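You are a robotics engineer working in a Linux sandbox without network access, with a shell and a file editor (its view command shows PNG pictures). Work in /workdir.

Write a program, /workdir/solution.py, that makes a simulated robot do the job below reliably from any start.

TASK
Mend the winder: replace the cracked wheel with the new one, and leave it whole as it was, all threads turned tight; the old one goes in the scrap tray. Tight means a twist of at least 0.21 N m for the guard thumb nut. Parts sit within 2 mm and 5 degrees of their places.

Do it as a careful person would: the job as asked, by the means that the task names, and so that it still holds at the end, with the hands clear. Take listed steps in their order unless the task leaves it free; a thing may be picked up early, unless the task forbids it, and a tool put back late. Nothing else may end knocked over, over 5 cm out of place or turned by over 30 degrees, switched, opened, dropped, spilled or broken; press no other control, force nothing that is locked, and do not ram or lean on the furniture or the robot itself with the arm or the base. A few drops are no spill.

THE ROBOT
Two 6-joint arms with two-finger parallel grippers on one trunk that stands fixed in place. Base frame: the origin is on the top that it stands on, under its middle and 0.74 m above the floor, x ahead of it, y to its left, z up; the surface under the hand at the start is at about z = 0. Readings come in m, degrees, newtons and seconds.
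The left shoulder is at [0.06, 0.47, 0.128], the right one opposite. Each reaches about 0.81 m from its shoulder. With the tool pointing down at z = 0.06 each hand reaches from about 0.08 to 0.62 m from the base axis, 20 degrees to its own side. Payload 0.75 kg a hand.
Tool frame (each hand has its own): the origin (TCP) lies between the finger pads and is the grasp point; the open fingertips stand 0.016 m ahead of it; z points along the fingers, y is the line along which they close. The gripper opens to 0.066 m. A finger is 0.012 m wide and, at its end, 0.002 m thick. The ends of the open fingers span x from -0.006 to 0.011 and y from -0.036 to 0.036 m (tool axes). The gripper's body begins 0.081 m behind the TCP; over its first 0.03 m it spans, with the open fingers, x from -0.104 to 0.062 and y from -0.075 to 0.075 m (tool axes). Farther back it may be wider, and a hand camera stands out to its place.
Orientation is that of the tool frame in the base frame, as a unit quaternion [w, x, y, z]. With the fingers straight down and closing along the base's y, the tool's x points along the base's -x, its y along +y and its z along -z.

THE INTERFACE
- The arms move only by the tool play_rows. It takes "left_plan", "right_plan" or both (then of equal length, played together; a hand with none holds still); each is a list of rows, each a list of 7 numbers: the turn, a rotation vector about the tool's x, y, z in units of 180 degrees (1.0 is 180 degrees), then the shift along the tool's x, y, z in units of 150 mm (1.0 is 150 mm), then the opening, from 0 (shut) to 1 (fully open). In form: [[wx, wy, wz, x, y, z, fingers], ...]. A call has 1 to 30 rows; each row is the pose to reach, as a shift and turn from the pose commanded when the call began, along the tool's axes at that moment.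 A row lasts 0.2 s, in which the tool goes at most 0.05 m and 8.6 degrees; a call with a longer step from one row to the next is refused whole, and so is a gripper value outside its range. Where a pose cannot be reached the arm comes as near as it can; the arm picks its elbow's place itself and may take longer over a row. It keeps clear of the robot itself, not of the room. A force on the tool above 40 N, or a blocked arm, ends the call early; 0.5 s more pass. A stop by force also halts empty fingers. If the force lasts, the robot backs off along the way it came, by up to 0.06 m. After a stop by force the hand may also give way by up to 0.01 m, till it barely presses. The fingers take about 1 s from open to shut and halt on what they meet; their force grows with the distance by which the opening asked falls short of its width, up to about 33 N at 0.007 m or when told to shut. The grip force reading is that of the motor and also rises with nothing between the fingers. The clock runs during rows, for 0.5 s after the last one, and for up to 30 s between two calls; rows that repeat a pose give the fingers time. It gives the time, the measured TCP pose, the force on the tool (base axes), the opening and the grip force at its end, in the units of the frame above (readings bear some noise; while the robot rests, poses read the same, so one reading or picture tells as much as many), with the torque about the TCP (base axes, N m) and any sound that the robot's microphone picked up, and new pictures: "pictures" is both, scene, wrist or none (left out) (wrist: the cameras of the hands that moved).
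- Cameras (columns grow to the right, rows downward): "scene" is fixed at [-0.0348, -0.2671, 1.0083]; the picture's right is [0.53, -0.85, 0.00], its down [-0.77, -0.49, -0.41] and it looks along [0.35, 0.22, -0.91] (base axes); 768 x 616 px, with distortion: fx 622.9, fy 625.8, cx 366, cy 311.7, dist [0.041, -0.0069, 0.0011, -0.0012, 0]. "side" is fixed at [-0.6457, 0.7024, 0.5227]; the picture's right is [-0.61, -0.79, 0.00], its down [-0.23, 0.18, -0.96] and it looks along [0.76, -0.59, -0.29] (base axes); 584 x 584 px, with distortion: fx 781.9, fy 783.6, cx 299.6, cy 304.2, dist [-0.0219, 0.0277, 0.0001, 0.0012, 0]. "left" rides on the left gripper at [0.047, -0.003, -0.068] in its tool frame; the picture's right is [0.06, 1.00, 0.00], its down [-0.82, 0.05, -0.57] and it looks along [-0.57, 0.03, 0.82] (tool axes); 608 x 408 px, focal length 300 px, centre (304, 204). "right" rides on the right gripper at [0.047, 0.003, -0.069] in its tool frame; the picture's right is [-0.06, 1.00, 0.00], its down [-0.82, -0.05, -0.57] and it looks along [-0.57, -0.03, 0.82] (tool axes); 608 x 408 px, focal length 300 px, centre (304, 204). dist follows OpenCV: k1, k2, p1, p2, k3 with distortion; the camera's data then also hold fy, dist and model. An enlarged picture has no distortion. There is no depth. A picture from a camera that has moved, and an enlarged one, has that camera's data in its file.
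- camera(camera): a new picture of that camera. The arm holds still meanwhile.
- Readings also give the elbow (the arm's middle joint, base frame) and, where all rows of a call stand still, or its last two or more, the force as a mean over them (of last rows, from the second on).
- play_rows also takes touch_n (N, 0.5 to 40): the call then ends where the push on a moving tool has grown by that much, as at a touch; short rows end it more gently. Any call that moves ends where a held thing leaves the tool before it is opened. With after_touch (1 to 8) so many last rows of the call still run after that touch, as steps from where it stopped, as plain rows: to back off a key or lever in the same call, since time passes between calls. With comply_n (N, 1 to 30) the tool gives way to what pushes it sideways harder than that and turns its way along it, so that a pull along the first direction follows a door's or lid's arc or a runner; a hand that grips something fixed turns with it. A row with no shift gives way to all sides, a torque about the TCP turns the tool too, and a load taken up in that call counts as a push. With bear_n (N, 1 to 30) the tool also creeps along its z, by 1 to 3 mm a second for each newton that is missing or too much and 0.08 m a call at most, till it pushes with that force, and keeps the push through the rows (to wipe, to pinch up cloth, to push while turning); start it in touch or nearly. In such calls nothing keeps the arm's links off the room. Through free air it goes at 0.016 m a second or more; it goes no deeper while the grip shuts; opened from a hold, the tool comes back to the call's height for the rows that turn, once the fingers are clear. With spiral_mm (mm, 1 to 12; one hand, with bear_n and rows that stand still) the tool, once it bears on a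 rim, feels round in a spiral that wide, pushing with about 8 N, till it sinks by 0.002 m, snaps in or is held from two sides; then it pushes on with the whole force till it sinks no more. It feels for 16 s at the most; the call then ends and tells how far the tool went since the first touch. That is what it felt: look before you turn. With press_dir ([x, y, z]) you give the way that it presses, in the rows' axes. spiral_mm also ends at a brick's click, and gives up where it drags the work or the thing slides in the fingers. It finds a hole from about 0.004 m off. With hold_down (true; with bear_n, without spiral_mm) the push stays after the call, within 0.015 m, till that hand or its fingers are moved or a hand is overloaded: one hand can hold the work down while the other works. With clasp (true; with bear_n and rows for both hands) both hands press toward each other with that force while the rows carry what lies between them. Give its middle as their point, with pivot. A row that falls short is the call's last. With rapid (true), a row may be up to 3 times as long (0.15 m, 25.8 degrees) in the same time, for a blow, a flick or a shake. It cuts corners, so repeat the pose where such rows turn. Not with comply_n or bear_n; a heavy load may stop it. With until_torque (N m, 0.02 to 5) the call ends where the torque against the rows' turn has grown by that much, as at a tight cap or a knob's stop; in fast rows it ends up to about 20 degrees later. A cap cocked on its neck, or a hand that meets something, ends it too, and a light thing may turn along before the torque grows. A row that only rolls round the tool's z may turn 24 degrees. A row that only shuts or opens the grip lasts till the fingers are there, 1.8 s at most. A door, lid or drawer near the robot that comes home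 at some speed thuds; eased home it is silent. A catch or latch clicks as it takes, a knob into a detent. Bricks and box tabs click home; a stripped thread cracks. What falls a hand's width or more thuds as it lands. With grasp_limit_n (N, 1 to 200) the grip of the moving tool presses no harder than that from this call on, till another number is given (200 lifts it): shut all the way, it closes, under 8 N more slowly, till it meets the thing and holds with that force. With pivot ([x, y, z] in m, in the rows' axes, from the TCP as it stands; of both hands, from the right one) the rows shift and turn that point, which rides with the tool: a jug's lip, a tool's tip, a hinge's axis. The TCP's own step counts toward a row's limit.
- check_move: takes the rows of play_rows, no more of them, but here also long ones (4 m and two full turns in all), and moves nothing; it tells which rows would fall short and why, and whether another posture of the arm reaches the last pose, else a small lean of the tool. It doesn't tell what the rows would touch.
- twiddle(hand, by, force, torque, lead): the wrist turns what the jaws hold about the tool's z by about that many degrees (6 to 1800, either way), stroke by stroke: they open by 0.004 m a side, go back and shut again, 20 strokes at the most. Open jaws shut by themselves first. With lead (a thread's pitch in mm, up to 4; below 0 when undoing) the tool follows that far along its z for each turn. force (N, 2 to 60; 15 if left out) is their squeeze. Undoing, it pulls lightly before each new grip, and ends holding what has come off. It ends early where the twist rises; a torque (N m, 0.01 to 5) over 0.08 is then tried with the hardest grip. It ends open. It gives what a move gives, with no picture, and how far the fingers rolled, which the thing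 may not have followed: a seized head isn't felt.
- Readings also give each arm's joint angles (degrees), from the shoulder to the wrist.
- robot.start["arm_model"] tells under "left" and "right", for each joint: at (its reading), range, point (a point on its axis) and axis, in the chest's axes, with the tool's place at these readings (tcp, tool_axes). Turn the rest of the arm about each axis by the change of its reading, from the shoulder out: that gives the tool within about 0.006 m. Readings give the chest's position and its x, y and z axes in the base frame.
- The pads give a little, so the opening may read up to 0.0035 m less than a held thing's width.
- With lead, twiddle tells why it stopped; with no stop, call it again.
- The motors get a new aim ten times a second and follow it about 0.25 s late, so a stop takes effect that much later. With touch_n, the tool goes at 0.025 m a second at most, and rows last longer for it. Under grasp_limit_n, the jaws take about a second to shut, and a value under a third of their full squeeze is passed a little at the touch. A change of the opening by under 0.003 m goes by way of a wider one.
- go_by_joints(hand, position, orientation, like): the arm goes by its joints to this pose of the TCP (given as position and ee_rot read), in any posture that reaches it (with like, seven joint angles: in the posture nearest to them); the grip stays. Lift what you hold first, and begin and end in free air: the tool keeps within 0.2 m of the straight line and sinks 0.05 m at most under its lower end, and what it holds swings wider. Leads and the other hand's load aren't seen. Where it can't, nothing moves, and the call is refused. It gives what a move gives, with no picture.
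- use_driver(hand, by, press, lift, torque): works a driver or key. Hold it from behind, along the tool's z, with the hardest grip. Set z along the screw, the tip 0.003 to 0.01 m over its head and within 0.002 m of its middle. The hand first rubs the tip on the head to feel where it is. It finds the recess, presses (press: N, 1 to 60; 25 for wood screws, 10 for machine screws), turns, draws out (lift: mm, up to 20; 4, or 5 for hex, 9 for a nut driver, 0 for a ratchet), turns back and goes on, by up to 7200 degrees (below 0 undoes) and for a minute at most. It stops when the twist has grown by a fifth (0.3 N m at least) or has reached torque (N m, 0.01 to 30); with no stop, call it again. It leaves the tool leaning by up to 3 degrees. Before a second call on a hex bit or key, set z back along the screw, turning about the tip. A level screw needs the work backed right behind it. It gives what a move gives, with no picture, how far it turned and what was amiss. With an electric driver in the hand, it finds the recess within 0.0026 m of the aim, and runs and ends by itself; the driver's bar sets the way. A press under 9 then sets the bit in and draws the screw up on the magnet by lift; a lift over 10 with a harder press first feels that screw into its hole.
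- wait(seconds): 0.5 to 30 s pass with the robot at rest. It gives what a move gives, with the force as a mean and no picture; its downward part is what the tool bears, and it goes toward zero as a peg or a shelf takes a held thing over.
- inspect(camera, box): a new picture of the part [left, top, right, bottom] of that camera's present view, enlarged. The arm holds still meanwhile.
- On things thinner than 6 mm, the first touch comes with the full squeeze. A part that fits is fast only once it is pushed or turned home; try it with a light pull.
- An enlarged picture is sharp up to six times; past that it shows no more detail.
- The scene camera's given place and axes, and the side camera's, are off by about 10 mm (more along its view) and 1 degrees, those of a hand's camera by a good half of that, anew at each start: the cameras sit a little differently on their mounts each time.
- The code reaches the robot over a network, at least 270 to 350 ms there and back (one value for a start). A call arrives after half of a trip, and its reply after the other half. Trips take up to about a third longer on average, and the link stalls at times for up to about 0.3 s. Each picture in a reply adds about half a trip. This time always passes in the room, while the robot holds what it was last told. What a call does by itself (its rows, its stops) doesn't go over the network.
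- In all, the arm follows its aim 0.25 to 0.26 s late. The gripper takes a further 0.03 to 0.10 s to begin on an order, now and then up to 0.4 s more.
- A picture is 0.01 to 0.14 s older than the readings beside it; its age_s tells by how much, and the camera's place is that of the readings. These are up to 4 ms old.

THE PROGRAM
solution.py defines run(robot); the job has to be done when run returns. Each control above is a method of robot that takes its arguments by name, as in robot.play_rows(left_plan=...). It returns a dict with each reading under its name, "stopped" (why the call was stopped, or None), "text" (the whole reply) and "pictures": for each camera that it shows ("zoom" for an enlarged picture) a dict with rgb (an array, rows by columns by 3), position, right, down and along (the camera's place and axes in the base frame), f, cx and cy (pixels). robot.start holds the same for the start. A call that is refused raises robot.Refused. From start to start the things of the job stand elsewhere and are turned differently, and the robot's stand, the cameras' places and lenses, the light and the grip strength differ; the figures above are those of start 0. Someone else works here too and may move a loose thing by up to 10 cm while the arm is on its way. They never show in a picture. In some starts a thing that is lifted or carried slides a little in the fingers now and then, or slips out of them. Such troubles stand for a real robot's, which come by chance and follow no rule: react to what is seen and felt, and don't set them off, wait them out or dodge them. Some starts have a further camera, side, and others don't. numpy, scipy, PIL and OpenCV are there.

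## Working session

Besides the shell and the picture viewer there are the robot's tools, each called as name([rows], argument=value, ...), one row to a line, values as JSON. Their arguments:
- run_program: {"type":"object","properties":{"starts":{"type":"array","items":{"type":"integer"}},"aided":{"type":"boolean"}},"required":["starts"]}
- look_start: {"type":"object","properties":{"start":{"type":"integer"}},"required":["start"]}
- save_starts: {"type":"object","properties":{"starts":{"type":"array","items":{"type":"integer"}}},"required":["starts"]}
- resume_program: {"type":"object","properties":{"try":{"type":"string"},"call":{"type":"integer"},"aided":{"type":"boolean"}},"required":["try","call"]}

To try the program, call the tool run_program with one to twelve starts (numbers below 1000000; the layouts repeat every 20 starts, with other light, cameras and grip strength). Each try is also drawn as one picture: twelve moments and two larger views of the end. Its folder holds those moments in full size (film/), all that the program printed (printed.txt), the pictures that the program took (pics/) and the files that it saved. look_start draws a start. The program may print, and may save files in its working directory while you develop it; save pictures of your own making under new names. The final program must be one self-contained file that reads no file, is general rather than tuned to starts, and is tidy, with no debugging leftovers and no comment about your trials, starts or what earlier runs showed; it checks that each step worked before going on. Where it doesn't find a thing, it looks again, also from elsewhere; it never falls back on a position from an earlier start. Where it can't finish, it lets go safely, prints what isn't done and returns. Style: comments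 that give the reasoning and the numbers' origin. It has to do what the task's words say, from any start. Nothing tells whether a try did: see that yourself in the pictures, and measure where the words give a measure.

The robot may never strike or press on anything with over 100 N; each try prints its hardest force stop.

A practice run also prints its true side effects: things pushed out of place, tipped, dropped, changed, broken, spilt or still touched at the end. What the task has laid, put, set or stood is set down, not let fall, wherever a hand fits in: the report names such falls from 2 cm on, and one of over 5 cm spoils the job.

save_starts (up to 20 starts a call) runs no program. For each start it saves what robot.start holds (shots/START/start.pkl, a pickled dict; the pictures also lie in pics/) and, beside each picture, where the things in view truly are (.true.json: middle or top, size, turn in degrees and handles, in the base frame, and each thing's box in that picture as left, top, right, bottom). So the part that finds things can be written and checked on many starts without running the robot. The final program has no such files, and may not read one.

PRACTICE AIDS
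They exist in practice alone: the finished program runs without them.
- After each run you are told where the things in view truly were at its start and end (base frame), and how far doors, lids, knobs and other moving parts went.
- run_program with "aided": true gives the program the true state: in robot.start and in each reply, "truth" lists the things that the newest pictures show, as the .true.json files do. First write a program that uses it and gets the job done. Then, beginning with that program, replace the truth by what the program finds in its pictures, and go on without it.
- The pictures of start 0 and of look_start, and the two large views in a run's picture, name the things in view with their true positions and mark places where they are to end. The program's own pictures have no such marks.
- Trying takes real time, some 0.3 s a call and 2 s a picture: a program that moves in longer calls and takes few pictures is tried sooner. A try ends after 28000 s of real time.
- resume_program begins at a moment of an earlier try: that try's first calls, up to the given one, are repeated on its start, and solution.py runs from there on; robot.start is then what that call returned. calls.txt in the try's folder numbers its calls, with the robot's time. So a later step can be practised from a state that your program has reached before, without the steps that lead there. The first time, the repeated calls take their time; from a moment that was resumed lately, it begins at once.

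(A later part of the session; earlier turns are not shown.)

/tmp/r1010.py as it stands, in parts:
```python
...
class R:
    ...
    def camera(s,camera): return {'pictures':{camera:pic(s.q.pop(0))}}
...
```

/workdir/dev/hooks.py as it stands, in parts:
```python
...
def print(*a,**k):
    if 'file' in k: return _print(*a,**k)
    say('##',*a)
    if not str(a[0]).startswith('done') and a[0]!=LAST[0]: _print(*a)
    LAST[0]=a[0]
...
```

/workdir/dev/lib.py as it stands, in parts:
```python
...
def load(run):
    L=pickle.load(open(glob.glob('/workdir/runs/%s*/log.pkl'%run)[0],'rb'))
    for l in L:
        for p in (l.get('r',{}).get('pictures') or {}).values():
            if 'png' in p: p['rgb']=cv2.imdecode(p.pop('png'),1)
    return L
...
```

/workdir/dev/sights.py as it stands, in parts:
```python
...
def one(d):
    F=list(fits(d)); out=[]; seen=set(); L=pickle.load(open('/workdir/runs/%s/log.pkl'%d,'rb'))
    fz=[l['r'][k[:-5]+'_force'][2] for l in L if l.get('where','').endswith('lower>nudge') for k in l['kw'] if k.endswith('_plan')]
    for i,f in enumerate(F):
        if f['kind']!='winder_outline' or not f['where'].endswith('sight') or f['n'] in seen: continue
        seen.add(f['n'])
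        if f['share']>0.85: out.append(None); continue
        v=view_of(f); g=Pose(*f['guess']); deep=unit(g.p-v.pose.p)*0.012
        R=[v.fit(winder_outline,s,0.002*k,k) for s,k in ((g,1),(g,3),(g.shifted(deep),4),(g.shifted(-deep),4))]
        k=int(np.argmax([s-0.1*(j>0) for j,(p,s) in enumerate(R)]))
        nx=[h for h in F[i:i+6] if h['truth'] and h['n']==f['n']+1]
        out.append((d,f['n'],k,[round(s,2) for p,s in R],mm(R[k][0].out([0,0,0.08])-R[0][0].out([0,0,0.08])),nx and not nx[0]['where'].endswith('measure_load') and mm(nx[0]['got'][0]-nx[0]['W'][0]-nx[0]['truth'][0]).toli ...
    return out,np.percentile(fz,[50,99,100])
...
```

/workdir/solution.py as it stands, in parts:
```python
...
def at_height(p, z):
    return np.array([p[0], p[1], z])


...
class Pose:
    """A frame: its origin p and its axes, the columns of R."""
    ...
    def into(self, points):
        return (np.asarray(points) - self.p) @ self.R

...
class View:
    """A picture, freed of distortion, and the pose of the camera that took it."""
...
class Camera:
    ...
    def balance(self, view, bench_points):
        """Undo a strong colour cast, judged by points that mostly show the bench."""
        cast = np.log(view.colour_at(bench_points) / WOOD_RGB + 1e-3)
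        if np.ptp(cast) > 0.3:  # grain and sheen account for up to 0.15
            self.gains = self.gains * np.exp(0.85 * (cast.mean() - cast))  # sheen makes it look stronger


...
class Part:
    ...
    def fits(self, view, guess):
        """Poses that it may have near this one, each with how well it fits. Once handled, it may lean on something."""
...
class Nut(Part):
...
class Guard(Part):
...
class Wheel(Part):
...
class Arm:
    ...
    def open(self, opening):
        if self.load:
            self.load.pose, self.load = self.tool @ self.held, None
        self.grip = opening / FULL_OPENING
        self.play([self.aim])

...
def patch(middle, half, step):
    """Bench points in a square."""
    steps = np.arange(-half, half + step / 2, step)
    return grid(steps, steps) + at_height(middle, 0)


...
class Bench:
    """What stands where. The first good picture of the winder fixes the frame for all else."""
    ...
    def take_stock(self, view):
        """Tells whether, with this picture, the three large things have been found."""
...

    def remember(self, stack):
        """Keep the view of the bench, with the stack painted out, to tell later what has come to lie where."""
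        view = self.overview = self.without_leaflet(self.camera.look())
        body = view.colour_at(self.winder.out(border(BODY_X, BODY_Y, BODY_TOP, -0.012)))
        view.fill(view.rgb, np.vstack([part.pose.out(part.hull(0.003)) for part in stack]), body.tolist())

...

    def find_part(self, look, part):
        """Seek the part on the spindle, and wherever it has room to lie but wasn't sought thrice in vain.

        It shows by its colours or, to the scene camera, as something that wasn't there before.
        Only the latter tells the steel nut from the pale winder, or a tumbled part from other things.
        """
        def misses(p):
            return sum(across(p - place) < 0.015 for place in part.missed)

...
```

run_program(starts=[1036,1037,1038,1039,1040,1041,1042,1043,1044,1045,1046,1047], aided=false)

```text
start 1036: the program ran to its end; ended at 574 s after 399 calls; force stops 0; side effects: none; picture: runs/051_start1036/film.png
truly, at the start (base frame, m): new wheel middle [0.072, 0.254, 0.007], turned -90.0 degrees; wheel guard middle [0.145, 0.08, 0.059], turned -90.0 degrees; guard thumb nut middle [0.145, 0.08, 0.079], turned -90.0 degrees; scrap tray top [0.125, -0.16, 0.004], turned -90.0 degrees; flask cup middle [0.465, -0.46, 0.232], turned -90.0 degrees; vacuum flask middle [0.465, -0.46, 0.127], turned -90.0 degrees; leaflet middle [0.376, 0.089, 0.133], turned -89.0 degrees
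truly, at the end (base frame, m): new wheel middle [0.145, 0.08, 0.058], turned -32.0 degrees; wheel guard middle [0.145, 0.08, 0.059], turned -59.0 degrees; guard thumb nut middle [0.145, 0.08, 0.079], turned 139.0 degrees; cracked wheel middle [0.122, -0.159, 0.011], turned -65.0 degrees; scrap tray top [0.125, -0.16, 0.004], turned -90.0 degrees; flask cup middle [0.465, -0.46, 0.232], turned -90.0 degrees; vacuum flask middle [0.465, -0.46, 0.127], turned -90.0 degrees; calculator middle [0.415, 0.62, 0.01], turned -100.0 degrees; leaflet middle [0.376, 0.089, 0.133], turned -89.0 degrees; scrap tray middle [0.125, -0.16, 0.013], turned -90.0 degrees
done: see what stands where
done: unscrew the thumb nut
done: take off the guard
done: put the cracked wheel in the tray
done: fit the new wheel
done: fit the guard
the nut bears 0.39 N m
done: screw the nut on tight
done: look it all over

start 1037: the program ran to its end; ended at 680 s after 440 calls; force stops 0; side effects: none; picture: runs/051_start1037/film.png
truly, at the start (base frame, m): new wheel middle [0.289, 0.222, 0.007], turned -102.0 degrees; wheel guard middle [0.195, -0.02, 0.059], turned -90.0 degrees; guard thumb nut middle [0.195, -0.02, 0.079], turned -90.0 degrees; scrap tray top [0.175, -0.26, 0.004], turned -90.0 degrees; leaflet middle [0.371, -0.069, 0.133], turned -85.0 degrees; scrap tray middle [0.175, -0.26, 0.013], turned -90.0 degrees; flask cup middle [0.515, -0.56, 0.232], turned -90.0 degrees
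truly, at the end (base frame, m): new wheel middle [0.195, -0.02, 0.058], turned 172.0 degrees; wheel guard middle [0.195, -0.02, 0.059], turned -177.0 degrees; guard thumb nut middle [0.195, -0.02, 0.079], turned 146.0 degrees; cracked wheel middle [0.173, -0.26, 0.011], turned -62.0 degrees; scrap tray top [0.175, -0.26, 0.004], turned -90.0 degrees; flask cup middle [0.515, -0.56, 0.232], turned -90.0 degrees; vacuum flask middle [0.515, -0.56, 0.127], turned -90.0 degrees; scrap tray middle [0.175, -0.26, 0.013], turned -90.0 degrees; leaflet middle [0.371, -0.069, 0.133], turned -85.0 degrees
done: see what stands where
done: unscrew the thumb nut
done: take off the guard
done: put the cracked wheel in the tray
done: fit the new wheel
done: fit the guard
the nut bears 0.39 N m
done: screw the nut on tight
done: look it all over

start 1038: the program ran to its end; ended at 913 s after 595 calls; force stops 0; side effects: none; picture: runs/051_start1038/film.png
truly, at the start (base frame, m): new wheel middle [0.162, 0.35, 0.007], turned 40.0 degrees; wheel guard middle [0.145, 0.08, 0.059], turned -90.0 degrees; guard thumb nut middle [0.145, 0.08, 0.079], turned -90.0 degrees; scrap tray top [0.125, -0.16, 0.004], turned -90.0 degrees; flask cup middle [0.465, -0.46, 0.232], turned -90.0 degrees; vacuum flask middle [0.465, -0.46, 0.127], turned -90.0 degrees; leaflet middle [0.354, 0.205, 0.133], turned -79.0 degrees; calculator middle [0.415, 0.62, 0.01], turned -100.0 degrees
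truly, at the end (base frame, m): new wheel middle [0.145, 0.08, 0.058], turned 49.0 degrees; wheel guard middle [0.145, 0.08, 0.059], turned -58.0 degrees; guard thumb nut middle [0.145, 0.08, 0.079], turned -60.0 degrees; cracked wheel middle [0.12, -0.161, 0.011], turned -64.0 degrees; scrap tray top [0.125, -0.16, 0.004], turned -90.0 degrees; flask cup middle [0.465, -0.46, 0.232], turned -90.0 degrees; vacuum flask middle [0.465, -0.46, 0.127], turned -90.0 degrees; leaflet middle [0.354, 0.205, 0.133], turned -79.0 degrees; calculator middle [0.415, 0.62, 0.01], turned -100.0 degrees
done: see what stands where
done: unscrew the thumb nut
done: take off the guard
done: put the cracked wheel in the tray
done: fit the new wheel
done: fit the guard
the thumb nut slipped out of the fingers; trying again
the fingers missed the nut; trying again
the thumb nut slipped out of the fingers; trying again
the nut bears 0.33 N m
done: screw the nut on tight
done: look it all over

start 1039: the program ran to its end; ended at 655 s after 435 calls; force stops 0; side effects: none; picture: runs/051_start1039/film.png
truly, at the start (base frame, m): new wheel middle [0.136, 0.145, 0.007], turned -34.0 degrees; wheel guard middle [0.195, -0.02, 0.059], turned -90.0 degrees; guard thumb nut middle [0.195, -0.02, 0.079], turned -90.0 degrees; scrap tray top [0.175, -0.26, 0.004], turned -90.0 degrees; leaflet middle [0.436, 0.078, 0.133], turned -92.0 degrees; scrap tray middle [0.175, -0.26, 0.013], turned -90.0 degrees; flask cup middle [0.515, -0.56, 0.232], turned -90.0 degrees
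truly, at the end (base frame, m): new wheel middle [0.195, -0.02, 0.058], turned 19.0 degrees; wheel guard middle [0.195, -0.021, 0.059], turned 180.0 degrees; guard thumb nut middle [0.195, -0.02, 0.079], turned 156.0 degrees; cracked wheel middle [0.172, -0.259, 0.011], turned -66.0 degrees; scrap tray top [0.175, -0.26, 0.004], turned -90.0 degrees; flask cup middle [0.515, -0.56, 0.232], turned -90.0 degrees; vacuum flask middle [0.515, -0.56, 0.127], turned -90.0 degrees; calculator middle [0.465, 0.52, 0.01], turned -100.0 degrees; scrap tray middle [0.175, -0.26, 0.013], turned -90.0 degrees
done: see what stands where
done: unscrew the thumb nut
done: take off the guard
done: put the cracked wheel in the tray
done: fit the new wheel
done: fit the guard
the nut bears 0.38 N m
done: screw the nut on tight
done: look it all over

start 1040: the program ran to its end; ended at 667 s after 456 calls; force stops 0; side effects: none; picture: runs/051_start1040/film.png
truly, at the start (base frame, m): new wheel middle [0.298, 0.292, 0.007], turned 17.0 degrees; wheel guard middle [0.295, 0.08, 0.059], turned -90.0 degrees; guard thumb nut middle [0.295, 0.08, 0.079], turned -90.0 degrees; scrap tray top [0.275, -0.16, 0.004], turned -90.0 degrees; scrap tray middle [0.275, -0.16, 0.013], turned -90.0 degrees; leaflet middle [0.547, 0.097, 0.133], turned -87.0 degrees
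truly, at the end (base frame, m): new wheel middle [0.295, 0.08, 0.058], turned 22.0 degrees; wheel guard middle [0.295, 0.08, 0.059], turned -59.0 degrees; guard thumb nut middle [0.295, 0.08, 0.079], turned -147.0 degrees; cracked wheel middle [0.273, -0.158, 0.011], turned -79.0 degrees; scrap tray top [0.275, -0.16, 0.004], turned -90.0 degrees; flask cup middle [0.615, -0.46, 0.232], turned -90.0 degrees; vacuum flask middle [0.615, -0.46, 0.127], turned -90.0 degrees; scrap tray middle [0.275, -0.16, 0.013], turned -90.0 degrees; calculator middle [0.565, 0.62, 0.01], turned -100.0 degrees
done: see what stands where
done: unscrew the thumb nut
done: take off the guard
done: put the cracked wheel in the tray
done: fit the new wheel
done: fit the guard
the nut bears 0.38 N m
done: screw the nut on tight
done: look it all over

start 1041: the program ran to its end; ended at 615 s after 415 calls; force stops 0; side effects: none; picture: runs/051_start1041/film.png
truly, at the start (base frame, m): new wheel middle [0.414, 0.244, 0.007], turned 178.0 degrees; wheel guard middle [0.295, -0.02, 0.059], turned -90.0 degrees; guard thumb nut middle [0.295, -0.02, 0.079], turned -90.0 degrees; scrap tray top [0.275, -0.26, 0.004], turned -90.0 degrees; leaflet middle [0.473, -0.075, 0.133], turned -84.0 degrees; scrap tray middle [0.275, -0.26, 0.013], turned -90.0 degrees
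truly, at the end (base frame, m): new wheel middle [0.295, -0.02, 0.058], turned -178.0 degrees; wheel guard middle [0.295, -0.02, 0.059], turned -111.0 degrees; guard thumb nut middle [0.295, -0.02, 0.079], turned -85.0 degrees; cracked wheel middle [0.272, -0.259, 0.011], turned -58.0 degrees; scrap tray top [0.275, -0.26, 0.004], turned -90.0 degrees; flask cup middle [0.615, -0.56, 0.232], turned -90.0 degrees; scrap tray middle [0.275, -0.26, 0.013], turned -90.0 degrees; vacuum flask middle [0.615, -0.56, 0.127], turned -90.0 degrees; calculator middle [0.565, 0.52, 0.01], turned -100.0 degrees
done: see what stands where
done: unscrew the thumb nut
done: take off the guard
done: put the cracked wheel in the tray
done: fit the new wheel
done: fit the guard
the nut bears 0.37 N m
done: screw the nut on tight
done: look it all over

start 1042: the program ran to its end; ended at 698 s after 459 calls; force stops 0; side effects: none; picture: runs/051_start1042/film.png
truly, at the start (base frame, m): new wheel middle [0.213, 0.273, 0.007], turned 100.0 degrees; wheel guard middle [0.195, 0.08, 0.059], turned -90.0 degrees; guard thumb nut middle [0.195, 0.08, 0.079], turned -90.0 degrees; scrap tray top [0.175, -0.16, 0.004], turned -90.0 degrees; flask cup middle [0.515, -0.46, 0.232], turned -90.0 degrees; vacuum flask middle [0.515, -0.46, 0.127], turned -90.0 degrees; leaflet middle [0.463, 0.128, 0.133], turned -86.0 degrees
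truly, at the end (base frame, m): new wheel middle [0.195, 0.08, 0.058], turned 118.0 degrees; wheel guard middle [0.195, 0.08, 0.059], turned -59.0 degrees; guard thumb nut middle [0.195, 0.08, 0.079], turned -78.0 degrees; cracked wheel middle [0.172, -0.161, 0.011], turned -86.0 degrees; scrap tray top [0.175, -0.16, 0.004], turned -90.0 degrees; flask cup middle [0.515, -0.46, 0.232], turned -90.0 degrees; vacuum flask middle [0.515, -0.46, 0.127], turned -90.0 degrees; calculator middle [0.465, 0.62, 0.01], turned -100.0 degrees; leaflet middle [0.463, 0.128, 0.133], turned -86.0 degrees
done: see what stands where
done: unscrew the thumb nut
done: take off the guard
done: put the cracked wheel in the tray
done: fit the new wheel
done: fit the guard
the thumb nut slipped out of the fingers; trying again
the nut bears 0.49 N m
done: screw the nut on tight
done: look it all over

start 1043: the program ran to its end; ended at 675 s after 463 calls; force stops 0; side effects: none; picture: runs/051_start1043/film.png
truly, at the start (base frame, m): new wheel middle [0.318, 0.226, 0.007], turned 122.0 degrees; wheel guard middle [0.245, 0.08, 0.059], turned -90.0 degrees; guard thumb nut middle [0.245, 0.08, 0.079], turned -90.0 degrees; scrap tray top [0.225, -0.16, 0.004], turned -90.0 degrees; scrap tray middle [0.225, -0.16, 0.013], turned -90.0 degrees; leaflet middle [0.499, 0.126, 0.133], turned -81.0 degrees; flask cup middle [0.565, -0.46, 0.232], turned -90.0 degrees
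truly, at the end (base frame, m): new wheel middle [0.245, 0.08, 0.058], turned 22.0 degrees; wheel guard middle [0.245, 0.08, 0.059], turned -58.0 degrees; guard thumb nut middle [0.245, 0.08, 0.079], turned 76.0 degrees; cracked wheel middle [0.219, -0.158, 0.011], turned -72.0 degrees; scrap tray top [0.225, -0.16, 0.004], turned -90.0 degrees; flask cup middle [0.565, -0.46, 0.232], turned -90.0 degrees; vacuum flask middle [0.565, -0.46, 0.127], turned -90.0 degrees; scrap tray middle [0.225, -0.16, 0.013], turned -90.0 degrees
done: see what stands where
done: unscrew the thumb nut
done: take off the guard
done: put the cracked wheel in the tray
done: fit the new wheel
done: fit the guard
the nut bears 0.36 N m
done: screw the nut on tight
done: look it all over

start 1044: the program ran to its end; ended at 678 s after 447 calls; force stops 0; side effects: none; picture: runs/051_start1044/film.png
truly, at the start (base frame, m): new wheel middle [0.169, 0.259, 0.007], turned -157.0 degrees; wheel guard middle [0.145, -0.02, 0.059], turned -90.0 degrees; guard thumb nut middle [0.145, -0.02, 0.079], turned -90.0 degrees; scrap tray top [0.125, -0.26, 0.004], turned -90.0 degrees; leaflet middle [0.369, 0.083, 0.133], turned -78.0 degrees; scrap tray middle [0.125, -0.26, 0.013], turned -90.0 degrees; flask cup middle [0.465, -0.56, 0.232], turned -90.0 degrees; vacuum flask middle [0.465, -0.56, 0.127], turned -90.0 degrees
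truly, at the end (base frame, m): new wheel middle [0.145, -0.02, 0.058], turned 129.0 degrees; wheel guard middle [0.145, -0.019, 0.059], turned -180.0 degrees; guard thumb nut middle [0.145, -0.02, 0.079], turned -53.0 degrees; cracked wheel middle [0.127, -0.26, 0.011], turned -57.0 degrees; scrap tray top [0.125, -0.26, 0.004], turned -90.0 degrees; flask cup middle [0.465, -0.56, 0.232], turned -90.0 degrees; vacuum flask middle [0.465, -0.56, 0.127], turned -90.0 degrees; calculator middle [0.415, 0.52, 0.01], turned -100.0 degrees; scrap tray middle [0.125, -0.26, 0.013], turned -90.0 degrees
done: see what stands where
done: unscrew the thumb nut
done: take off the guard
done: put the cracked wheel in the tray
done: fit the new wheel
done: fit the guard
the nut bears 0.36 N m
done: screw the nut on tight
done: look it all over

start 1045: the program ran to its end; ended at 678 s after 458 calls; force stops 0; side effects: none; picture: runs/051_start1045/film.png
truly, at the start (base frame, m): new wheel middle [0.158, 0.1, 0.007], turned 173.0 degrees; wheel guard middle [0.295, 0.03, 0.059], turned -90.0 degrees; guard thumb nut middle [0.295, 0.03, 0.079], turned -90.0 degrees; scrap tray top [0.275, -0.21, 0.004], turned -90.0 degrees; scrap tray middle [0.275, -0.21, 0.013], turned -90.0 degrees; leaflet middle [0.513, -0.011, 0.133], turned -76.0 degrees
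truly, at the end (base frame, m): new wheel middle [0.295, 0.03, 0.058], turned -147.0 degrees; wheel guard middle [0.295, 0.03, 0.059], turned -106.0 degrees; guard thumb nut middle [0.295, 0.03, 0.079], turned 72.0 degrees; cracked wheel middle [0.282, -0.208, 0.011], turned -121.0 degrees; scrap tray top [0.275, -0.21, 0.004], turned -90.0 degrees; flask cup middle [0.615, -0.51, 0.232], turned -90.0 degrees; vacuum flask middle [0.615, -0.51, 0.127], turned -90.0 degrees; scrap tray middle [0.275, -0.21, 0.013], turned -90.0 degrees
done: see what stands where
done: unscrew the thumb nut
done: take off the guard
done: put the cracked wheel in the tray
done: fit the new wheel
done: fit the guard
the nut bears 0.37 N m
done: screw the nut on tight
done: look it all over

start 1046: the program ran to its end; ended at 618 s after 412 calls; force stops 0; side effects: none; picture: runs/051_start1046/film.png
truly, at the start (base frame, m): new wheel middle [0.317, -0.029, 0.007], turned -109.0 degrees; wheel guard middle [0.195, 0.03, 0.059], turned -90.0 degrees; guard thumb nut middle [0.195, 0.03, 0.079], turned -90.0 degrees; scrap tray top [0.175, -0.21, 0.004], turned -90.0 degrees; leaflet middle [0.475, 0.009, 0.133], turned -89.0 degrees; scrap tray middle [0.175, -0.21, 0.013], turned -90.0 degrees
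truly, at the end (base frame, m): new wheel middle [0.195, 0.03, 0.058], turned -90.0 degrees; wheel guard middle [0.195, 0.029, 0.059], turned -53.0 degrees; guard thumb nut middle [0.195, 0.03, 0.079], turned -139.0 degrees; cracked wheel middle [0.168, -0.21, 0.011], turned -61.0 degrees; scrap tray top [0.175, -0.21, 0.004], turned -90.0 degrees; flask cup middle [0.515, -0.51, 0.232], turned -90.0 degrees; vacuum flask middle [0.515, -0.51, 0.127], turned -90.0 degrees; scrap tray middle [0.175, -0.21, 0.013], turned -90.0 degrees
done: see what stands where
done: unscrew the thumb nut
done: take off the guard
done: put the cracked wheel in the tray
done: fit the new wheel
done: fit the guard
the nut bears 0.35 N m
done: screw the nut on tight
done: look it all over

start 1047: the program ran to its end; ended at 653 s after 439 calls; force stops 0; side effects: none; picture: runs/051_start1047/film.png
truly, at the start (base frame, m): new wheel middle [0.226, 0.306, 0.007], turned -112.0 degrees; wheel guard middle [0.145, 0.08, 0.059], turned -90.0 degrees; guard thumb nut middle [0.145, 0.08, 0.079], turned -90.0 degrees; scrap tray top [0.125, -0.16, 0.004], turned -90.0 degrees; flask cup middle [0.465, -0.46, 0.232], turned -90.0 degrees; vacuum flask middle [0.465, -0.46, 0.127], turned -90.0 degrees; leaflet middle [0.372, 0.101, 0.133], turned -90.0 degrees; calculator middle [0.415, 0.62, 0.01], turned -100.0 degrees
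truly, at the end (base frame, m): new wheel middle [0.145, 0.08, 0.058], turned 11.0 degrees; wheel guard middle [0.145, 0.08, 0.059], turned -80.0 degrees; guard thumb nut middle [0.145, 0.08, 0.079], turned -117.0 degrees; cracked wheel middle [0.127, -0.161, 0.011], turned -84.0 degrees; scrap tray top [0.125, -0.16, 0.004], turned -90.0 degrees; flask cup middle [0.465, -0.46, 0.232], turned -90.0 degrees; vacuum flask middle [0.465, -0.46, 0.127], turned -90.0 degrees; calculator middle [0.415, 0.62, 0.01], turned -100.0 degrees; leaflet middle [0.372, 0.101, 0.133], turned -90.0 degrees; scrap tray middle [0.125, -0.16, 0.013], turned -90.0 degrees
done: see what stands where
done: unscrew the thumb nut
done: take off the guard
done: put the cracked wheel in the tray
done: fit the new wheel
done: fit the guard
the nut bears 0.39 N m
done: screw the nut on tight
done: look it all over
```

View /workdir/runs/051_start1038/film.png

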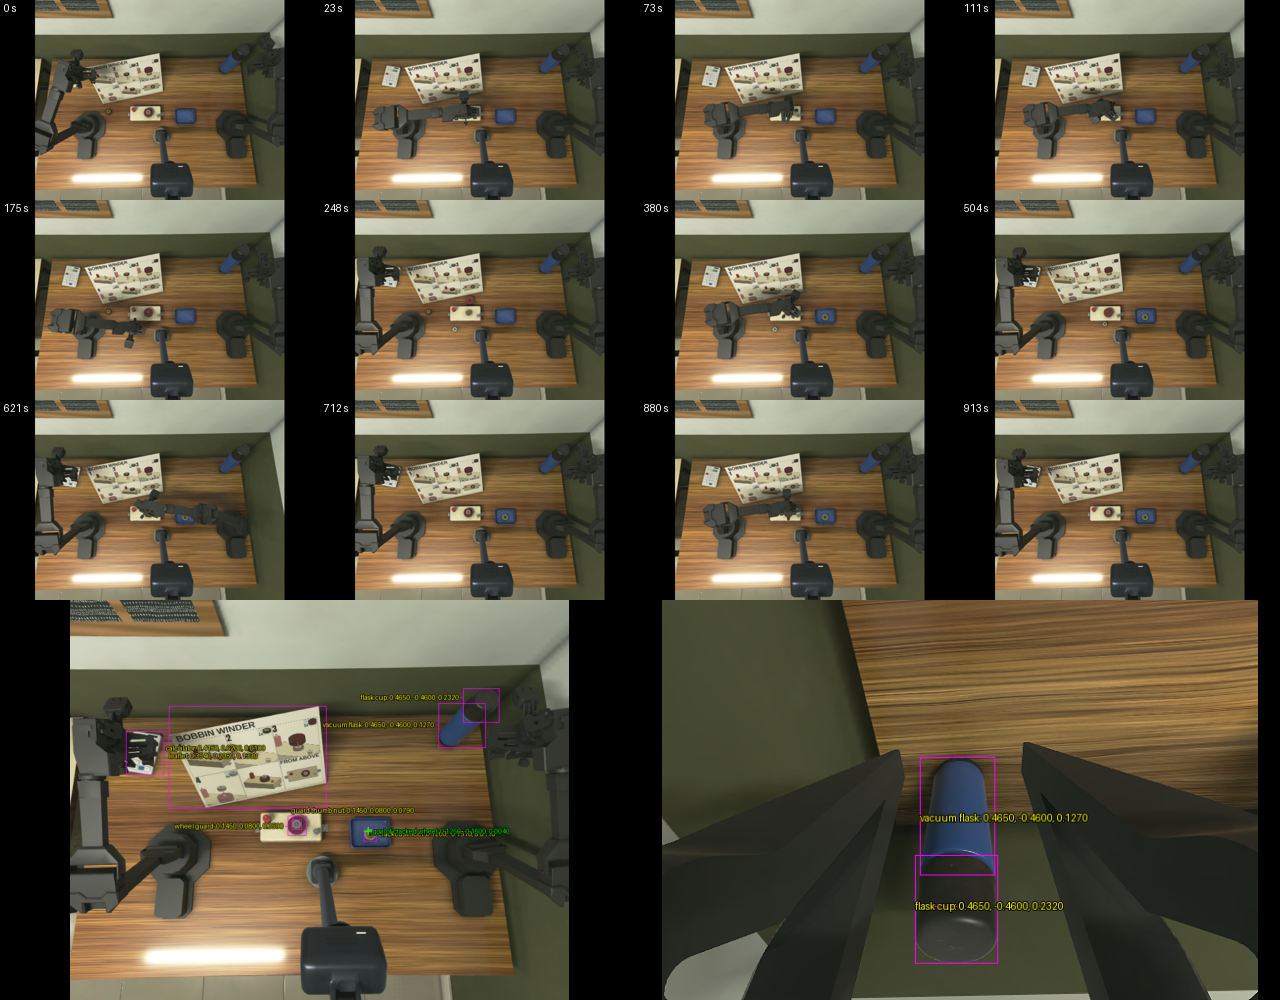

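```bash
cd /workdir && grep -n "left the tool" runs/051_start1038/calls.txt runs/051_start1042/calls.txt | cut -c1-260; sed -n '300,345p' runs/051_start1038/calls.txt | cut -c1-200
```

```text
300 456.2 s play_rows
301 457.2 s play_rows
302 458.3 s play_rows
303 459.6 s play_rows
304 459.9 s camera
305 460.6 s inspect
306 462.1 s play_rows
307 462.8 s check_move
308 463.2 s check_move
309 466.7 s play_rows
310 467.1 s inspect
311 469.0 s play_rows
312 469.5 s check_move
313 470.8 s play_rows
314 472.1 s play_rows
315 473.4 s play_rows
316 474.7 s play_rows
317 476.1 s play_rows
318 477.3 s play_rows
319 478.4 s play_rows
320 478.7 s inspect
321 480.4 s play_rows
322 481.7 s play_rows
323 483.0 s play_rows
324 483.4 s inspect
325 485.4 s play_rows
326 487.1 s play_rows
327 487.4 s inspect
328 488.3 s check_move
329 488.7 s check_move
330 492.6 s play_rows
331 494.4 s play_rows
332 495.9 s play_rows
333 496.4 s check_move
334 503.3 s play_rows
335 503.8 s camera
336 506.6 s inspect
337 508.7 s play_rows
338 509.3 s check_move
339 510.4 s check_move
340 517.4 s play_rows
341 519.8 s play_rows
342 520.2 s inspect
343 522.2 s play_rows
344 522.9 s check_move
345 523.3 s check_move
```

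run_program(starts=[1048,1049,1050,1051,1052,1053,1054,1055,1056,1057,1058,1059], aided=false)

```text
start 1048: the program ran to its end; ended at 587 s after 403 calls; force stops 0; side effects: none; picture: runs/052_start1048/film.png
truly, at the start (base frame, m): new wheel middle [0.171, 0.244, 0.007], turned 51.0 degrees; wheel guard middle [0.145, 0.03, 0.059], turned -90.0 degrees; guard thumb nut middle [0.145, 0.03, 0.079], turned -90.0 degrees; scrap tray top [0.125, -0.21, 0.004], turned -90.0 degrees; leaflet middle [0.374, -0.009, 0.133], turned -83.0 degrees; scrap tray middle [0.125, -0.21, 0.013], turned -90.0 degrees; calculator middle [0.415, 0.57, 0.01], turned -100.0 degrees
truly, at the end (base frame, m): new wheel middle [0.145, 0.03, 0.058], turned 48.0 degrees; wheel guard middle [0.145, 0.03, 0.059], turned -143.0 degrees; guard thumb nut middle [0.145, 0.03, 0.079], turned -139.0 degrees; cracked wheel middle [0.13, -0.209, 0.011], turned -63.0 degrees; scrap tray top [0.125, -0.209, 0.004], turned -90.0 degrees; flask cup middle [0.465, -0.51, 0.232], turned -90.0 degrees; vacuum flask middle [0.465, -0.51, 0.127], turned -90.0 degrees; scrap tray middle [0.125, -0.209, 0.013], turned -90.0 degrees
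done: see what stands where
done: unscrew the thumb nut
done: take off the guard
done: put the cracked wheel in the tray
done: fit the new wheel
done: fit the guard
the nut bears 0.35 N m
done: screw the nut on tight
done: look it all over

start 1049: the program ran to its end; ended at 749 s after 517 calls; force stops 0; side effects: none; picture: runs/052_start1049/film.png
truly, at the start (base frame, m): new wheel middle [0.32, 0.323, 0.007], turned -133.0 degrees; wheel guard middle [0.245, 0.08, 0.059], turned -90.0 degrees; guard thumb nut middle [0.245, 0.08, 0.079], turned -90.0 degrees; scrap tray top [0.225, -0.16, 0.004], turned -90.0 degrees; leaflet middle [0.473, 0.049, 0.133], turned -101.0 degrees; scrap tray middle [0.225, -0.16, 0.013], turned -90.0 degrees
truly, at the end (base frame, m): new wheel middle [0.245, 0.08, 0.058], turned -132.0 degrees; wheel guard middle [0.244, 0.08, 0.059], turned -86.0 degrees; guard thumb nut middle [0.245, 0.08, 0.079], turned 167.0 degrees; cracked wheel middle [0.218, -0.161, 0.011], turned -68.0 degrees; scrap tray top [0.225, -0.161, 0.004], turned -90.0 degrees; flask cup middle [0.565, -0.46, 0.232], turned -90.0 degrees; vacuum flask middle [0.565, -0.46, 0.127], turned -90.0 degrees; scrap tray middle [0.225, -0.161, 0.013], turned -90.0 degrees
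done: see what stands where
the thumb nut slipped out of the fingers; trying again
done: unscrew the thumb nut
done: take off the guard
done: put the cracked wheel in the tray
done: fit the new wheel
done: fit the guard
the nut bears 0.33 N m
done: screw the nut on tight
done: look it all over

start 1050: the program ran to its end; ended at 745 s after 512 calls; force stops 0; side effects: none; picture: runs/052_start1050/film.png
truly, at the start (base frame, m): new wheel middle [0.151, -0.029, 0.007], turned 154.0 degrees; wheel guard middle [0.245, 0.03, 0.059], turned -90.0 degrees; guard thumb nut middle [0.245, 0.03, 0.079], turned -90.0 degrees; scrap tray top [0.225, -0.21, 0.004], turned -90.0 degrees; leaflet middle [0.504, -0.057, 0.133], turned -91.0 degrees; scrap tray middle [0.225, -0.21, 0.013], turned -90.0 degrees; flask cup middle [0.565, -0.51, 0.232], turned -90.0 degrees
truly, at the end (base frame, m): new wheel middle [0.245, 0.03, 0.058], turned 129.0 degrees; wheel guard middle [0.245, 0.03, 0.059], turned -120.0 degrees; guard thumb nut middle [0.245, 0.03, 0.079], turned -108.0 degrees; cracked wheel middle [0.227, -0.211, 0.011], turned -59.0 degrees; scrap tray top [0.225, -0.21, 0.004], turned -90.0 degrees; flask cup middle [0.565, -0.51, 0.232], turned -90.0 degrees; vacuum flask middle [0.565, -0.51, 0.127], turned -90.0 degrees; scrap tray middle [0.225, -0.21, 0.013], turned -90.0 degrees
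done: see what stands where
the thumb nut slipped out of the fingers; trying again
done: unscrew the thumb nut
done: take off the guard
the cracked wheel slipped out of the fingers; trying again
done: put the cracked wheel in the tray
done: fit the new wheel
done: fit the guard
the nut bears 0.36 N m
done: screw the nut on tight
done: look it all over

start 1051: the program ran to its end; ended at 609 s after 431 calls; force stops 0; side effects: none; picture: runs/052_start1051/film.png
truly, at the start (base frame, m): new wheel middle [0.234, 0.3, 0.007], turned -132.0 degrees; wheel guard middle [0.245, -0.02, 0.059], turned -90.0 degrees; guard thumb nut middle [0.245, -0.02, 0.079], turned -90.0 degrees; scrap tray top [0.225, -0.26, 0.004], turned -90.0 degrees; leaflet middle [0.512, 0.096, 0.133], turned -95.0 degrees; scrap tray middle [0.225, -0.26, 0.013], turned -90.0 degrees
truly, at the end (base frame, m): new wheel middle [0.245, -0.02, 0.058], turned 171.0 degrees; wheel guard middle [0.245, -0.02, 0.059], turned 152.0 degrees; guard thumb nut middle [0.245, -0.02, 0.079], turned 172.0 degrees; cracked wheel middle [0.225, -0.259, 0.011], turned -60.0 degrees; scrap tray top [0.225, -0.26, 0.004], turned -90.0 degrees; flask cup middle [0.565, -0.56, 0.232], turned -90.0 degrees; vacuum flask middle [0.565, -0.56, 0.127], turned -90.0 degrees; scrap tray middle [0.225, -0.26, 0.013], turned -90.0 degrees; calculator middle [0.515, 0.52, 0.01], turned -100.0 degrees
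done: see what stands where
done: unscrew the thumb nut
done: take off the guard
done: put the cracked wheel in the tray
done: fit the new wheel
done: fit the guard
the nut bears 0.39 N m
done: screw the nut on tight
done: look it all over

start 1052: the program ran to its end; ended at 662 s after 460 calls; force stops 0; side effects: none; picture: runs/052_start1052/film.png
truly, at the start (base frame, m): new wheel middle [0.371, 0.009, 0.007], turned -52.0 degrees; wheel guard middle [0.295, 0.08, 0.059], turned -90.0 degrees; guard thumb nut middle [0.295, 0.08, 0.079], turned -90.0 degrees; scrap tray top [0.275, -0.16, 0.004], turned -90.0 degrees; scrap tray middle [0.275, -0.16, 0.013], turned -90.0 degrees; leaflet middle [0.543, 0.099, 0.133], turned -81.0 degrees
truly, at the end (base frame, m): new wheel middle [0.295, 0.08, 0.058], turned 122.0 degrees; wheel guard middle [0.295, 0.08, 0.059], turned -90.0 degrees; guard thumb nut middle [0.295, 0.08, 0.079], turned -97.0 degrees; cracked wheel middle [0.266, -0.157, 0.011], turned -121.0 degrees; scrap tray top [0.275, -0.16, 0.004], turned -90.0 degrees; flask cup middle [0.615, -0.46, 0.232], turned -90.0 degrees; vacuum flask middle [0.615, -0.46, 0.127], turned -90.0 degrees; scrap tray middle [0.275, -0.16, 0.013], turned -90.0 degrees
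done: see what stands where
done: unscrew the thumb nut
done: take off the guard
done: put the cracked wheel in the tray
done: fit the new wheel
done: fit the guard
the nut bears 0.40 N m
done: screw the nut on tight
done: look it all over

start 1053: the program ran to its end; ended at 703 s after 475 calls; force stops 0; side effects: none; picture: runs/052_start1053/film.png
truly, at the start (base frame, m): new wheel middle [0.182, 0.314, 0.007], turned 111.0 degrees; wheel guard middle [0.195, 0.03, 0.059], turned -90.0 degrees; guard thumb nut middle [0.195, 0.03, 0.079], turned -90.0 degrees; scrap tray top [0.175, -0.21, 0.004], turned -90.0 degrees; leaflet middle [0.404, 0.014, 0.133], turned -79.0 degrees; scrap tray middle [0.175, -0.21, 0.013], turned -90.0 degrees; calculator middle [0.465, 0.57, 0.01], turned -100.0 degrees
truly, at the end (base frame, m): new wheel middle [0.195, 0.03, 0.058], turned 133.0 degrees; wheel guard middle [0.195, 0.03, 0.059], turned -51.0 degrees; guard thumb nut middle [0.195, 0.03, 0.079], turned -179.0 degrees; cracked wheel middle [0.176, -0.211, 0.011], turned -67.0 degrees; scrap tray top [0.175, -0.21, 0.004], turned -90.0 degrees; flask cup middle [0.515, -0.51, 0.232], turned -90.0 degrees; vacuum flask middle [0.515, -0.51, 0.127], turned -90.0 degrees; calculator middle [0.465, 0.57, 0.01], turned -100.0 degrees; scrap tray middle [0.175, -0.21, 0.013], turned -90.0 degrees
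done: see what stands where
done: unscrew the thumb nut
done: take off the guard
done: put the cracked wheel in the tray
done: fit the new wheel
done: fit the guard
the thumb nut slipped out of the fingers; trying again
the thumb nut slipped out of the fingers; trying again
the nut bears 0.42 N m
done: screw the nut on tight
done: look it all over

start 1054: the program ran to its end; ended at 760 s after 514 calls; force stops 0; side effects: none; picture: runs/052_start1054/film.png
truly, at the start (base frame, m): new wheel middle [0.125, 0.104, 0.007], turned -17.0 degrees; wheel guard middle [0.245, -0.07, 0.059], turned -90.0 degrees; guard thumb nut middle [0.245, -0.07, 0.079], turned -90.0 degrees; scrap tray top [0.225, -0.31, 0.004], turned -90.0 degrees; leaflet middle [0.484, 0.017, 0.133], turned -86.0 degrees; scrap tray middle [0.225, -0.31, 0.013], turned -90.0 degrees; flask cup middle [0.565, -0.61, 0.232], turned -90.0 degrees; vacuum flask middle [0.565, -0.61, 0.127], turned -90.0 degrees
truly, at the end (base frame, m): new wheel middle [0.245, -0.07, 0.058], turned 138.0 degrees; wheel guard middle [0.245, -0.07, 0.059], turned -89.0 degrees; guard thumb nut middle [0.245, -0.07, 0.079], turned 129.0 degrees; cracked wheel middle [0.226, -0.309, 0.011], turned -67.0 degrees; scrap tray top [0.225, -0.31, 0.004], turned -90.0 degrees; flask cup middle [0.565, -0.61, 0.232], turned -90.0 degrees; scrap tray middle [0.225, -0.31, 0.013], turned -90.0 degrees; vacuum flask middle [0.565, -0.61, 0.127], turned -90.0 degrees; calculator middle [0.515, 0.47, 0.01], turned -100.0 degrees
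done: see what stands where
done: unscrew the thumb nut
done: take off the guard
done: put the cracked wheel in the tray
done: fit the new wheel
done: fit the guard
the nut bears 0.38 N m
done: screw the nut on tight
done: look it all over

start 1055: the program ran to its end; ended at 659 s after 468 calls; force stops 0; side effects: none; picture: runs/052_start1055/film.png
truly, at the start (base frame, m): new wheel middle [0.15, 0.278, 0.007], turned -144.0 degrees; wheel guard middle [0.145, 0.08, 0.059], turned -90.0 degrees; guard thumb nut middle [0.145, 0.08, 0.079], turned -90.0 degrees; scrap tray top [0.125, -0.16, 0.004], turned -90.0 degrees; flask cup middle [0.465, -0.46, 0.232], turned -90.0 degrees; vacuum flask middle [0.465, -0.46, 0.127], turned -90.0 degrees; calculator middle [0.415, 0.62, 0.01], turned -100.0 degrees; leaflet middle [0.373, 0.154, 0.133], turned -85.0 degrees
truly, at the end (base frame, m): new wheel middle [0.145, 0.08, 0.058], turned -123.0 degrees; wheel guard middle [0.146, 0.08, 0.059], turned -108.0 degrees; guard thumb nut middle [0.145, 0.08, 0.079], turned 102.0 degrees; cracked wheel middle [0.123, -0.158, 0.011], turned -64.0 degrees; scrap tray top [0.125, -0.159, 0.004], turned -90.0 degrees; flask cup middle [0.465, -0.46, 0.232], turned -90.0 degrees; vacuum flask middle [0.465, -0.46, 0.127], turned -90.0 degrees; leaflet middle [0.373, 0.154, 0.133], turned -85.0 degrees; calculator middle [0.415, 0.62, 0.01], turned -100.0 degrees
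done: see what stands where
done: unscrew the thumb nut
done: take off the guard
done: put the cracked wheel in the tray
done: fit the new wheel
done: fit the guard
the nut bears 0.42 N m
done: screw the nut on tight
done: look it all over

start 1056: the program ran to its end; ended at 621 s after 432 calls; force stops 0; side effects: none; picture: runs/052_start1056/film.png
truly, at the start (base frame, m): new wheel middle [0.072, 0.254, 0.007], turned -90.0 degrees; wheel guard middle [0.145, 0.08, 0.059], turned -90.0 degrees; guard thumb nut middle [0.145, 0.08, 0.079], turned -90.0 degrees; scrap tray top [0.125, -0.16, 0.004], turned -90.0 degrees; flask cup middle [0.465, -0.46, 0.232], turned -90.0 degrees; vacuum flask middle [0.465, -0.46, 0.127], turned -90.0 degrees; calculator middle [0.415, 0.62, 0.01], turned -100.0 degrees; leaflet middle [0.376, 0.089, 0.133], turned -89.0 degrees
truly, at the end (base frame, m): new wheel middle [0.145, 0.08, 0.058], turned -32.0 degrees; wheel guard middle [0.145, 0.08, 0.059], turned -170.0 degrees; guard thumb nut middle [0.145, 0.08, 0.079], turned 80.0 degrees; cracked wheel middle [0.128, -0.158, 0.011], turned -60.0 degrees; scrap tray top [0.125, -0.159, 0.004], turned -90.0 degrees; flask cup middle [0.465, -0.46, 0.232], turned -90.0 degrees; vacuum flask middle [0.465, -0.46, 0.127], turned -90.0 degrees; calculator middle [0.415, 0.62, 0.01], turned -100.0 degrees; scrap tray middle [0.125, -0.159, 0.013], turned -90.0 degrees
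done: see what stands where
done: unscrew the thumb nut
done: take off the guard
done: put the cracked wheel in the tray
done: fit the new wheel
done: fit the guard
the nut bears 0.36 N m
done: screw the nut on tight
done: look it all over

start 1057: the program ran to its end; ended at 638 s after 422 calls; force stops 0; side effects: none; picture: runs/052_start1057/film.png
truly, at the start (base frame, m): new wheel middle [0.289, 0.222, 0.007], turned -102.0 degrees; wheel guard middle [0.195, -0.02, 0.059], turned -90.0 degrees; guard thumb nut middle [0.195, -0.02, 0.079], turned -90.0 degrees; scrap tray top [0.175, -0.26, 0.004], turned -90.0 degrees; leaflet middle [0.371, -0.069, 0.133], turned -85.0 degrees; scrap tray middle [0.175, -0.26, 0.013], turned -90.0 degrees
truly, at the end (base frame, m): new wheel middle [0.195, -0.02, 0.058], turned 167.0 degrees; wheel guard middle [0.195, -0.02, 0.059], turned 150.0 degrees; guard thumb nut middle [0.195, -0.02, 0.079], turned -136.0 degrees; cracked wheel middle [0.181, -0.261, 0.011], turned -59.0 degrees; scrap tray top [0.175, -0.259, 0.004], turned -90.0 degrees; flask cup middle [0.515, -0.56, 0.232], turned -90.0 degrees; vacuum flask middle [0.515, -0.56, 0.127], turned -90.0 degrees; calculator middle [0.465, 0.52, 0.01], turned -100.0 degrees; scrap tray middle [0.175, -0.259, 0.013], turned -90.0 degrees; leaflet middle [0.371, -0.069, 0.133], turned -85.0 degrees
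done: see what stands where
done: unscrew the thumb nut
done: take off the guard
done: put the cracked wheel in the tray
done: fit the new wheel
done: fit the guard
the nut bears 0.38 N m
done: screw the nut on tight
done: look it all over

start 1058: the program ran to its end; ended at 646 s after 445 calls; force stops 0; side effects: none; picture: runs/052_start1058/film.png
truly, at the start (base frame, m): new wheel middle [0.162, 0.35, 0.007], turned 40.0 degrees; wheel guard middle [0.145, 0.08, 0.059], turned -90.0 degrees; guard thumb nut middle [0.145, 0.08, 0.079], turned -90.0 degrees; scrap tray top [0.125, -0.16, 0.004], turned -90.0 degrees; flask cup middle [0.465, -0.46, 0.232], turned -90.0 degrees; vacuum flask middle [0.465, -0.46, 0.127], turned -90.0 degrees; calculator middle [0.415, 0.62, 0.01], turned -100.0 degrees; leaflet middle [0.354, 0.205, 0.133], turned -79.0 degrees
truly, at the end (base frame, m): new wheel middle [0.145, 0.08, 0.058], turned 76.0 degrees; wheel guard middle [0.145, 0.08, 0.059], turned -59.0 degrees; guard thumb nut middle [0.145, 0.08, 0.079], turned 139.0 degrees; cracked wheel middle [0.131, -0.161, 0.011], turned -63.0 degrees; scrap tray top [0.125, -0.16, 0.004], turned -90.0 degrees; flask cup middle [0.465, -0.46, 0.232], turned -90.0 degrees; vacuum flask middle [0.465, -0.46, 0.127], turned -90.0 degrees; leaflet middle [0.354, 0.205, 0.133], turned -79.0 degrees; calculator middle [0.415, 0.62, 0.01], turned -100.0 degrees
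done: see what stands where
done: unscrew the thumb nut
done: take off the guard
done: put the cracked wheel in the tray
done: fit the new wheel
done: fit the guard
the nut bears 0.47 N m
done: screw the nut on tight
done: look it all over

start 1059: the program ran to its end; ended at 620 s after 431 calls; force stops 0; side effects: none; picture: runs/052_start1059/film.png
truly, at the start (base frame, m): new wheel middle [0.136, 0.145, 0.007], turned -34.0 degrees; wheel guard middle [0.195, -0.02, 0.059], turned -90.0 degrees; guard thumb nut middle [0.195, -0.02, 0.079], turned -90.0 degrees; scrap tray top [0.175, -0.26, 0.004], turned -90.0 degrees; leaflet middle [0.436, 0.078, 0.133], turned -92.0 degrees; scrap tray middle [0.175, -0.26, 0.013], turned -90.0 degrees; flask cup middle [0.515, -0.56, 0.232], turned -90.0 degrees
truly, at the end (base frame, m): new wheel middle [0.195, -0.02, 0.058], turned 18.0 degrees; wheel guard middle [0.195, -0.02, 0.059], turned -146.0 degrees; guard thumb nut middle [0.195, -0.02, 0.079], turned 161.0 degrees; cracked wheel middle [0.174, -0.26, 0.011], turned -67.0 degrees; scrap tray top [0.175, -0.26, 0.004], turned -90.0 degrees; flask cup middle [0.515, -0.56, 0.232], turned -90.0 degrees; vacuum flask middle [0.515, -0.56, 0.127], turned -90.0 degrees; scrap tray middle [0.175, -0.26, 0.013], turned -90.0 degrees
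done: see what stands where
done: unscrew the thumb nut
done: take off the guard
done: put the cracked wheel in the tray
done: fit the new wheel
done: fit the guard
the nut bears 0.38 N m
done: screw the nut on tight
done: look it all over
```

```bash
cd /workdir && cat > /tmp/path.py <<'EOF'
import sys,glob,pickle; sys.path.insert(0,'/workdir')
from solution import *
def unpack(p): return {**p,'rgb':cv2.imdecode(p['png'],1)}
for d,n in (('049_start349',296),('050_start371',702),('050_start375',578),('050_start375',665)):
    L=pickle.load(open('runs/%s/log.pkl'%d,'rb')); F=pickle.load(open('runs/%s/fits.pkl'%d,'rb'))
    class R: start={'pictures':{k:unpack(p) for k,p in L[0]['r']['pictures'].items()}}
    nut=Nut(); nut.handled=True; b=Bench(R,[nut])
    ov=[l for l in L if 'remember' in l.get('where','')][0]
    R.camera=staticmethod(lambda camera:{'pictures':{'scene':unpack(cur['r']['pictures']['scene'])}})
    cur=ov; b.camera.balance(b.camera.look(),patch((0.25,0),0.25,0.01)); print(d,bool(b.take_stock(b.camera.look())))
    stack=[Wheel('w',old_tyre),Guard(),Nut()]
    for p in stack: p.pose=Pose(at_height(b.winder.p,p.seated_top))
    b.remember(stack)
    f=[f for f in F if f['n']==n][0]
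    cur=[l for l in L if l['n']<n and l['call']=='camera' and l['kw']['camera']=='scene' and 'find_part' in l['where']][-1]
    asked=[]; b.confirm=lambda look,part,guess: asked.append(np.round(b.winder.into(guess.p)*1000).astype(int).tolist())
    b.find_part(b.camera.look,nut.tumbled); print('  scene',asked); asked.clear()
    h=[l for l in L if l['n']<n and l['call']=='camera'][-1]
    def look():
        v=View(unpack(h['r']['pictures'][h['kw']['camera']])); v.pose=Pose(*f['cam']); return v
    b.find_part(look,nut.tumbled); print('  hand ',asked,'true',np.round(b.winder.into(f['truth'][0])*1000))
EOF
python3 /tmp/path.py; grep -n -i "truth\|trial\|debug\|open(\"\|pickle\|TODO\|start [0-9]" solution.py | grep -v "arm.open\|self.open\|def open"; cmp solution.py keep/final_d.py && echo same; sed -n '/^def flank/,/^# ---/p' solution.py
```

```text
049_start349 True
  scene [[36, -12, 62], [60, -18, 15], [14, -30, 62], [-8, -32, 62]]
  hand  [[58, -24, 15], [58, -2, 15], [36, -30, 62]] true [ 63. -18.  16.]
050_start371 True
  scene [[26, -20, 62], [200, -488, 15], [220, -488, 15], [188, -506, 15]]
  hand  [[192, 516, 15], [204, 532, 15], [202, 572, 15], [194, 550, 15]] true [-204.   -9.   15.]
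050_start375 True
  scene [[-220, 322, 15], [32, 4, 62], [20, 26, 62], [22, -28, 62]]
  hand  [] true [-224.  338.   15.]
050_start375 True
  scene [[-220, 322, 15], [32, 4, 62], [20, 26, 62], [-226, 342, 15]]
  hand  [] true [-224.  338.   15.]
same
def flank(start, end, radius, side, inner, outer, eye, count):
    """Outline, on the given side, of a round bar that runs from start to end."""
    start, end = np.array(start, float), np.array(end, float)
    along = unit(end - start)
    sight = eye - start - along * ((eye - start) @ along)
    sideways = unit(np.cross(along, sight))
    share = min(radius / np.linalg.norm(sight), 1.0)
    outward = unit(sight) * share + sideways * np.sign(sideways @ side) * np.sqrt(1 - share ** 2)
    return (np.linspace(start, end, count) + radius * outward,
            np.tile(along, (count, 1)), np.tile(outward, (count, 1)), inner, outer)


def polygon(corners, inner, outer, count):
    """Outline of a flat, convex shape; outer gives the colour beyond each of its sides."""
    corners = np.array(corners, float)
    stretches = []
    for start, end, beyond in zip(corners, np.roll(corners, -1, 0), outer):
        points = np.linspace(start, end, count + 4)[2:-2]
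        stretches.append((points, np.tile(unit(end - start), (count, 1)),
                          np.tile(unit((start + end) / 2 - corners.mean(0)), (count, 1)), inner, beyond))
    return stretches

# ---------------------------------------------------------------- the things
```

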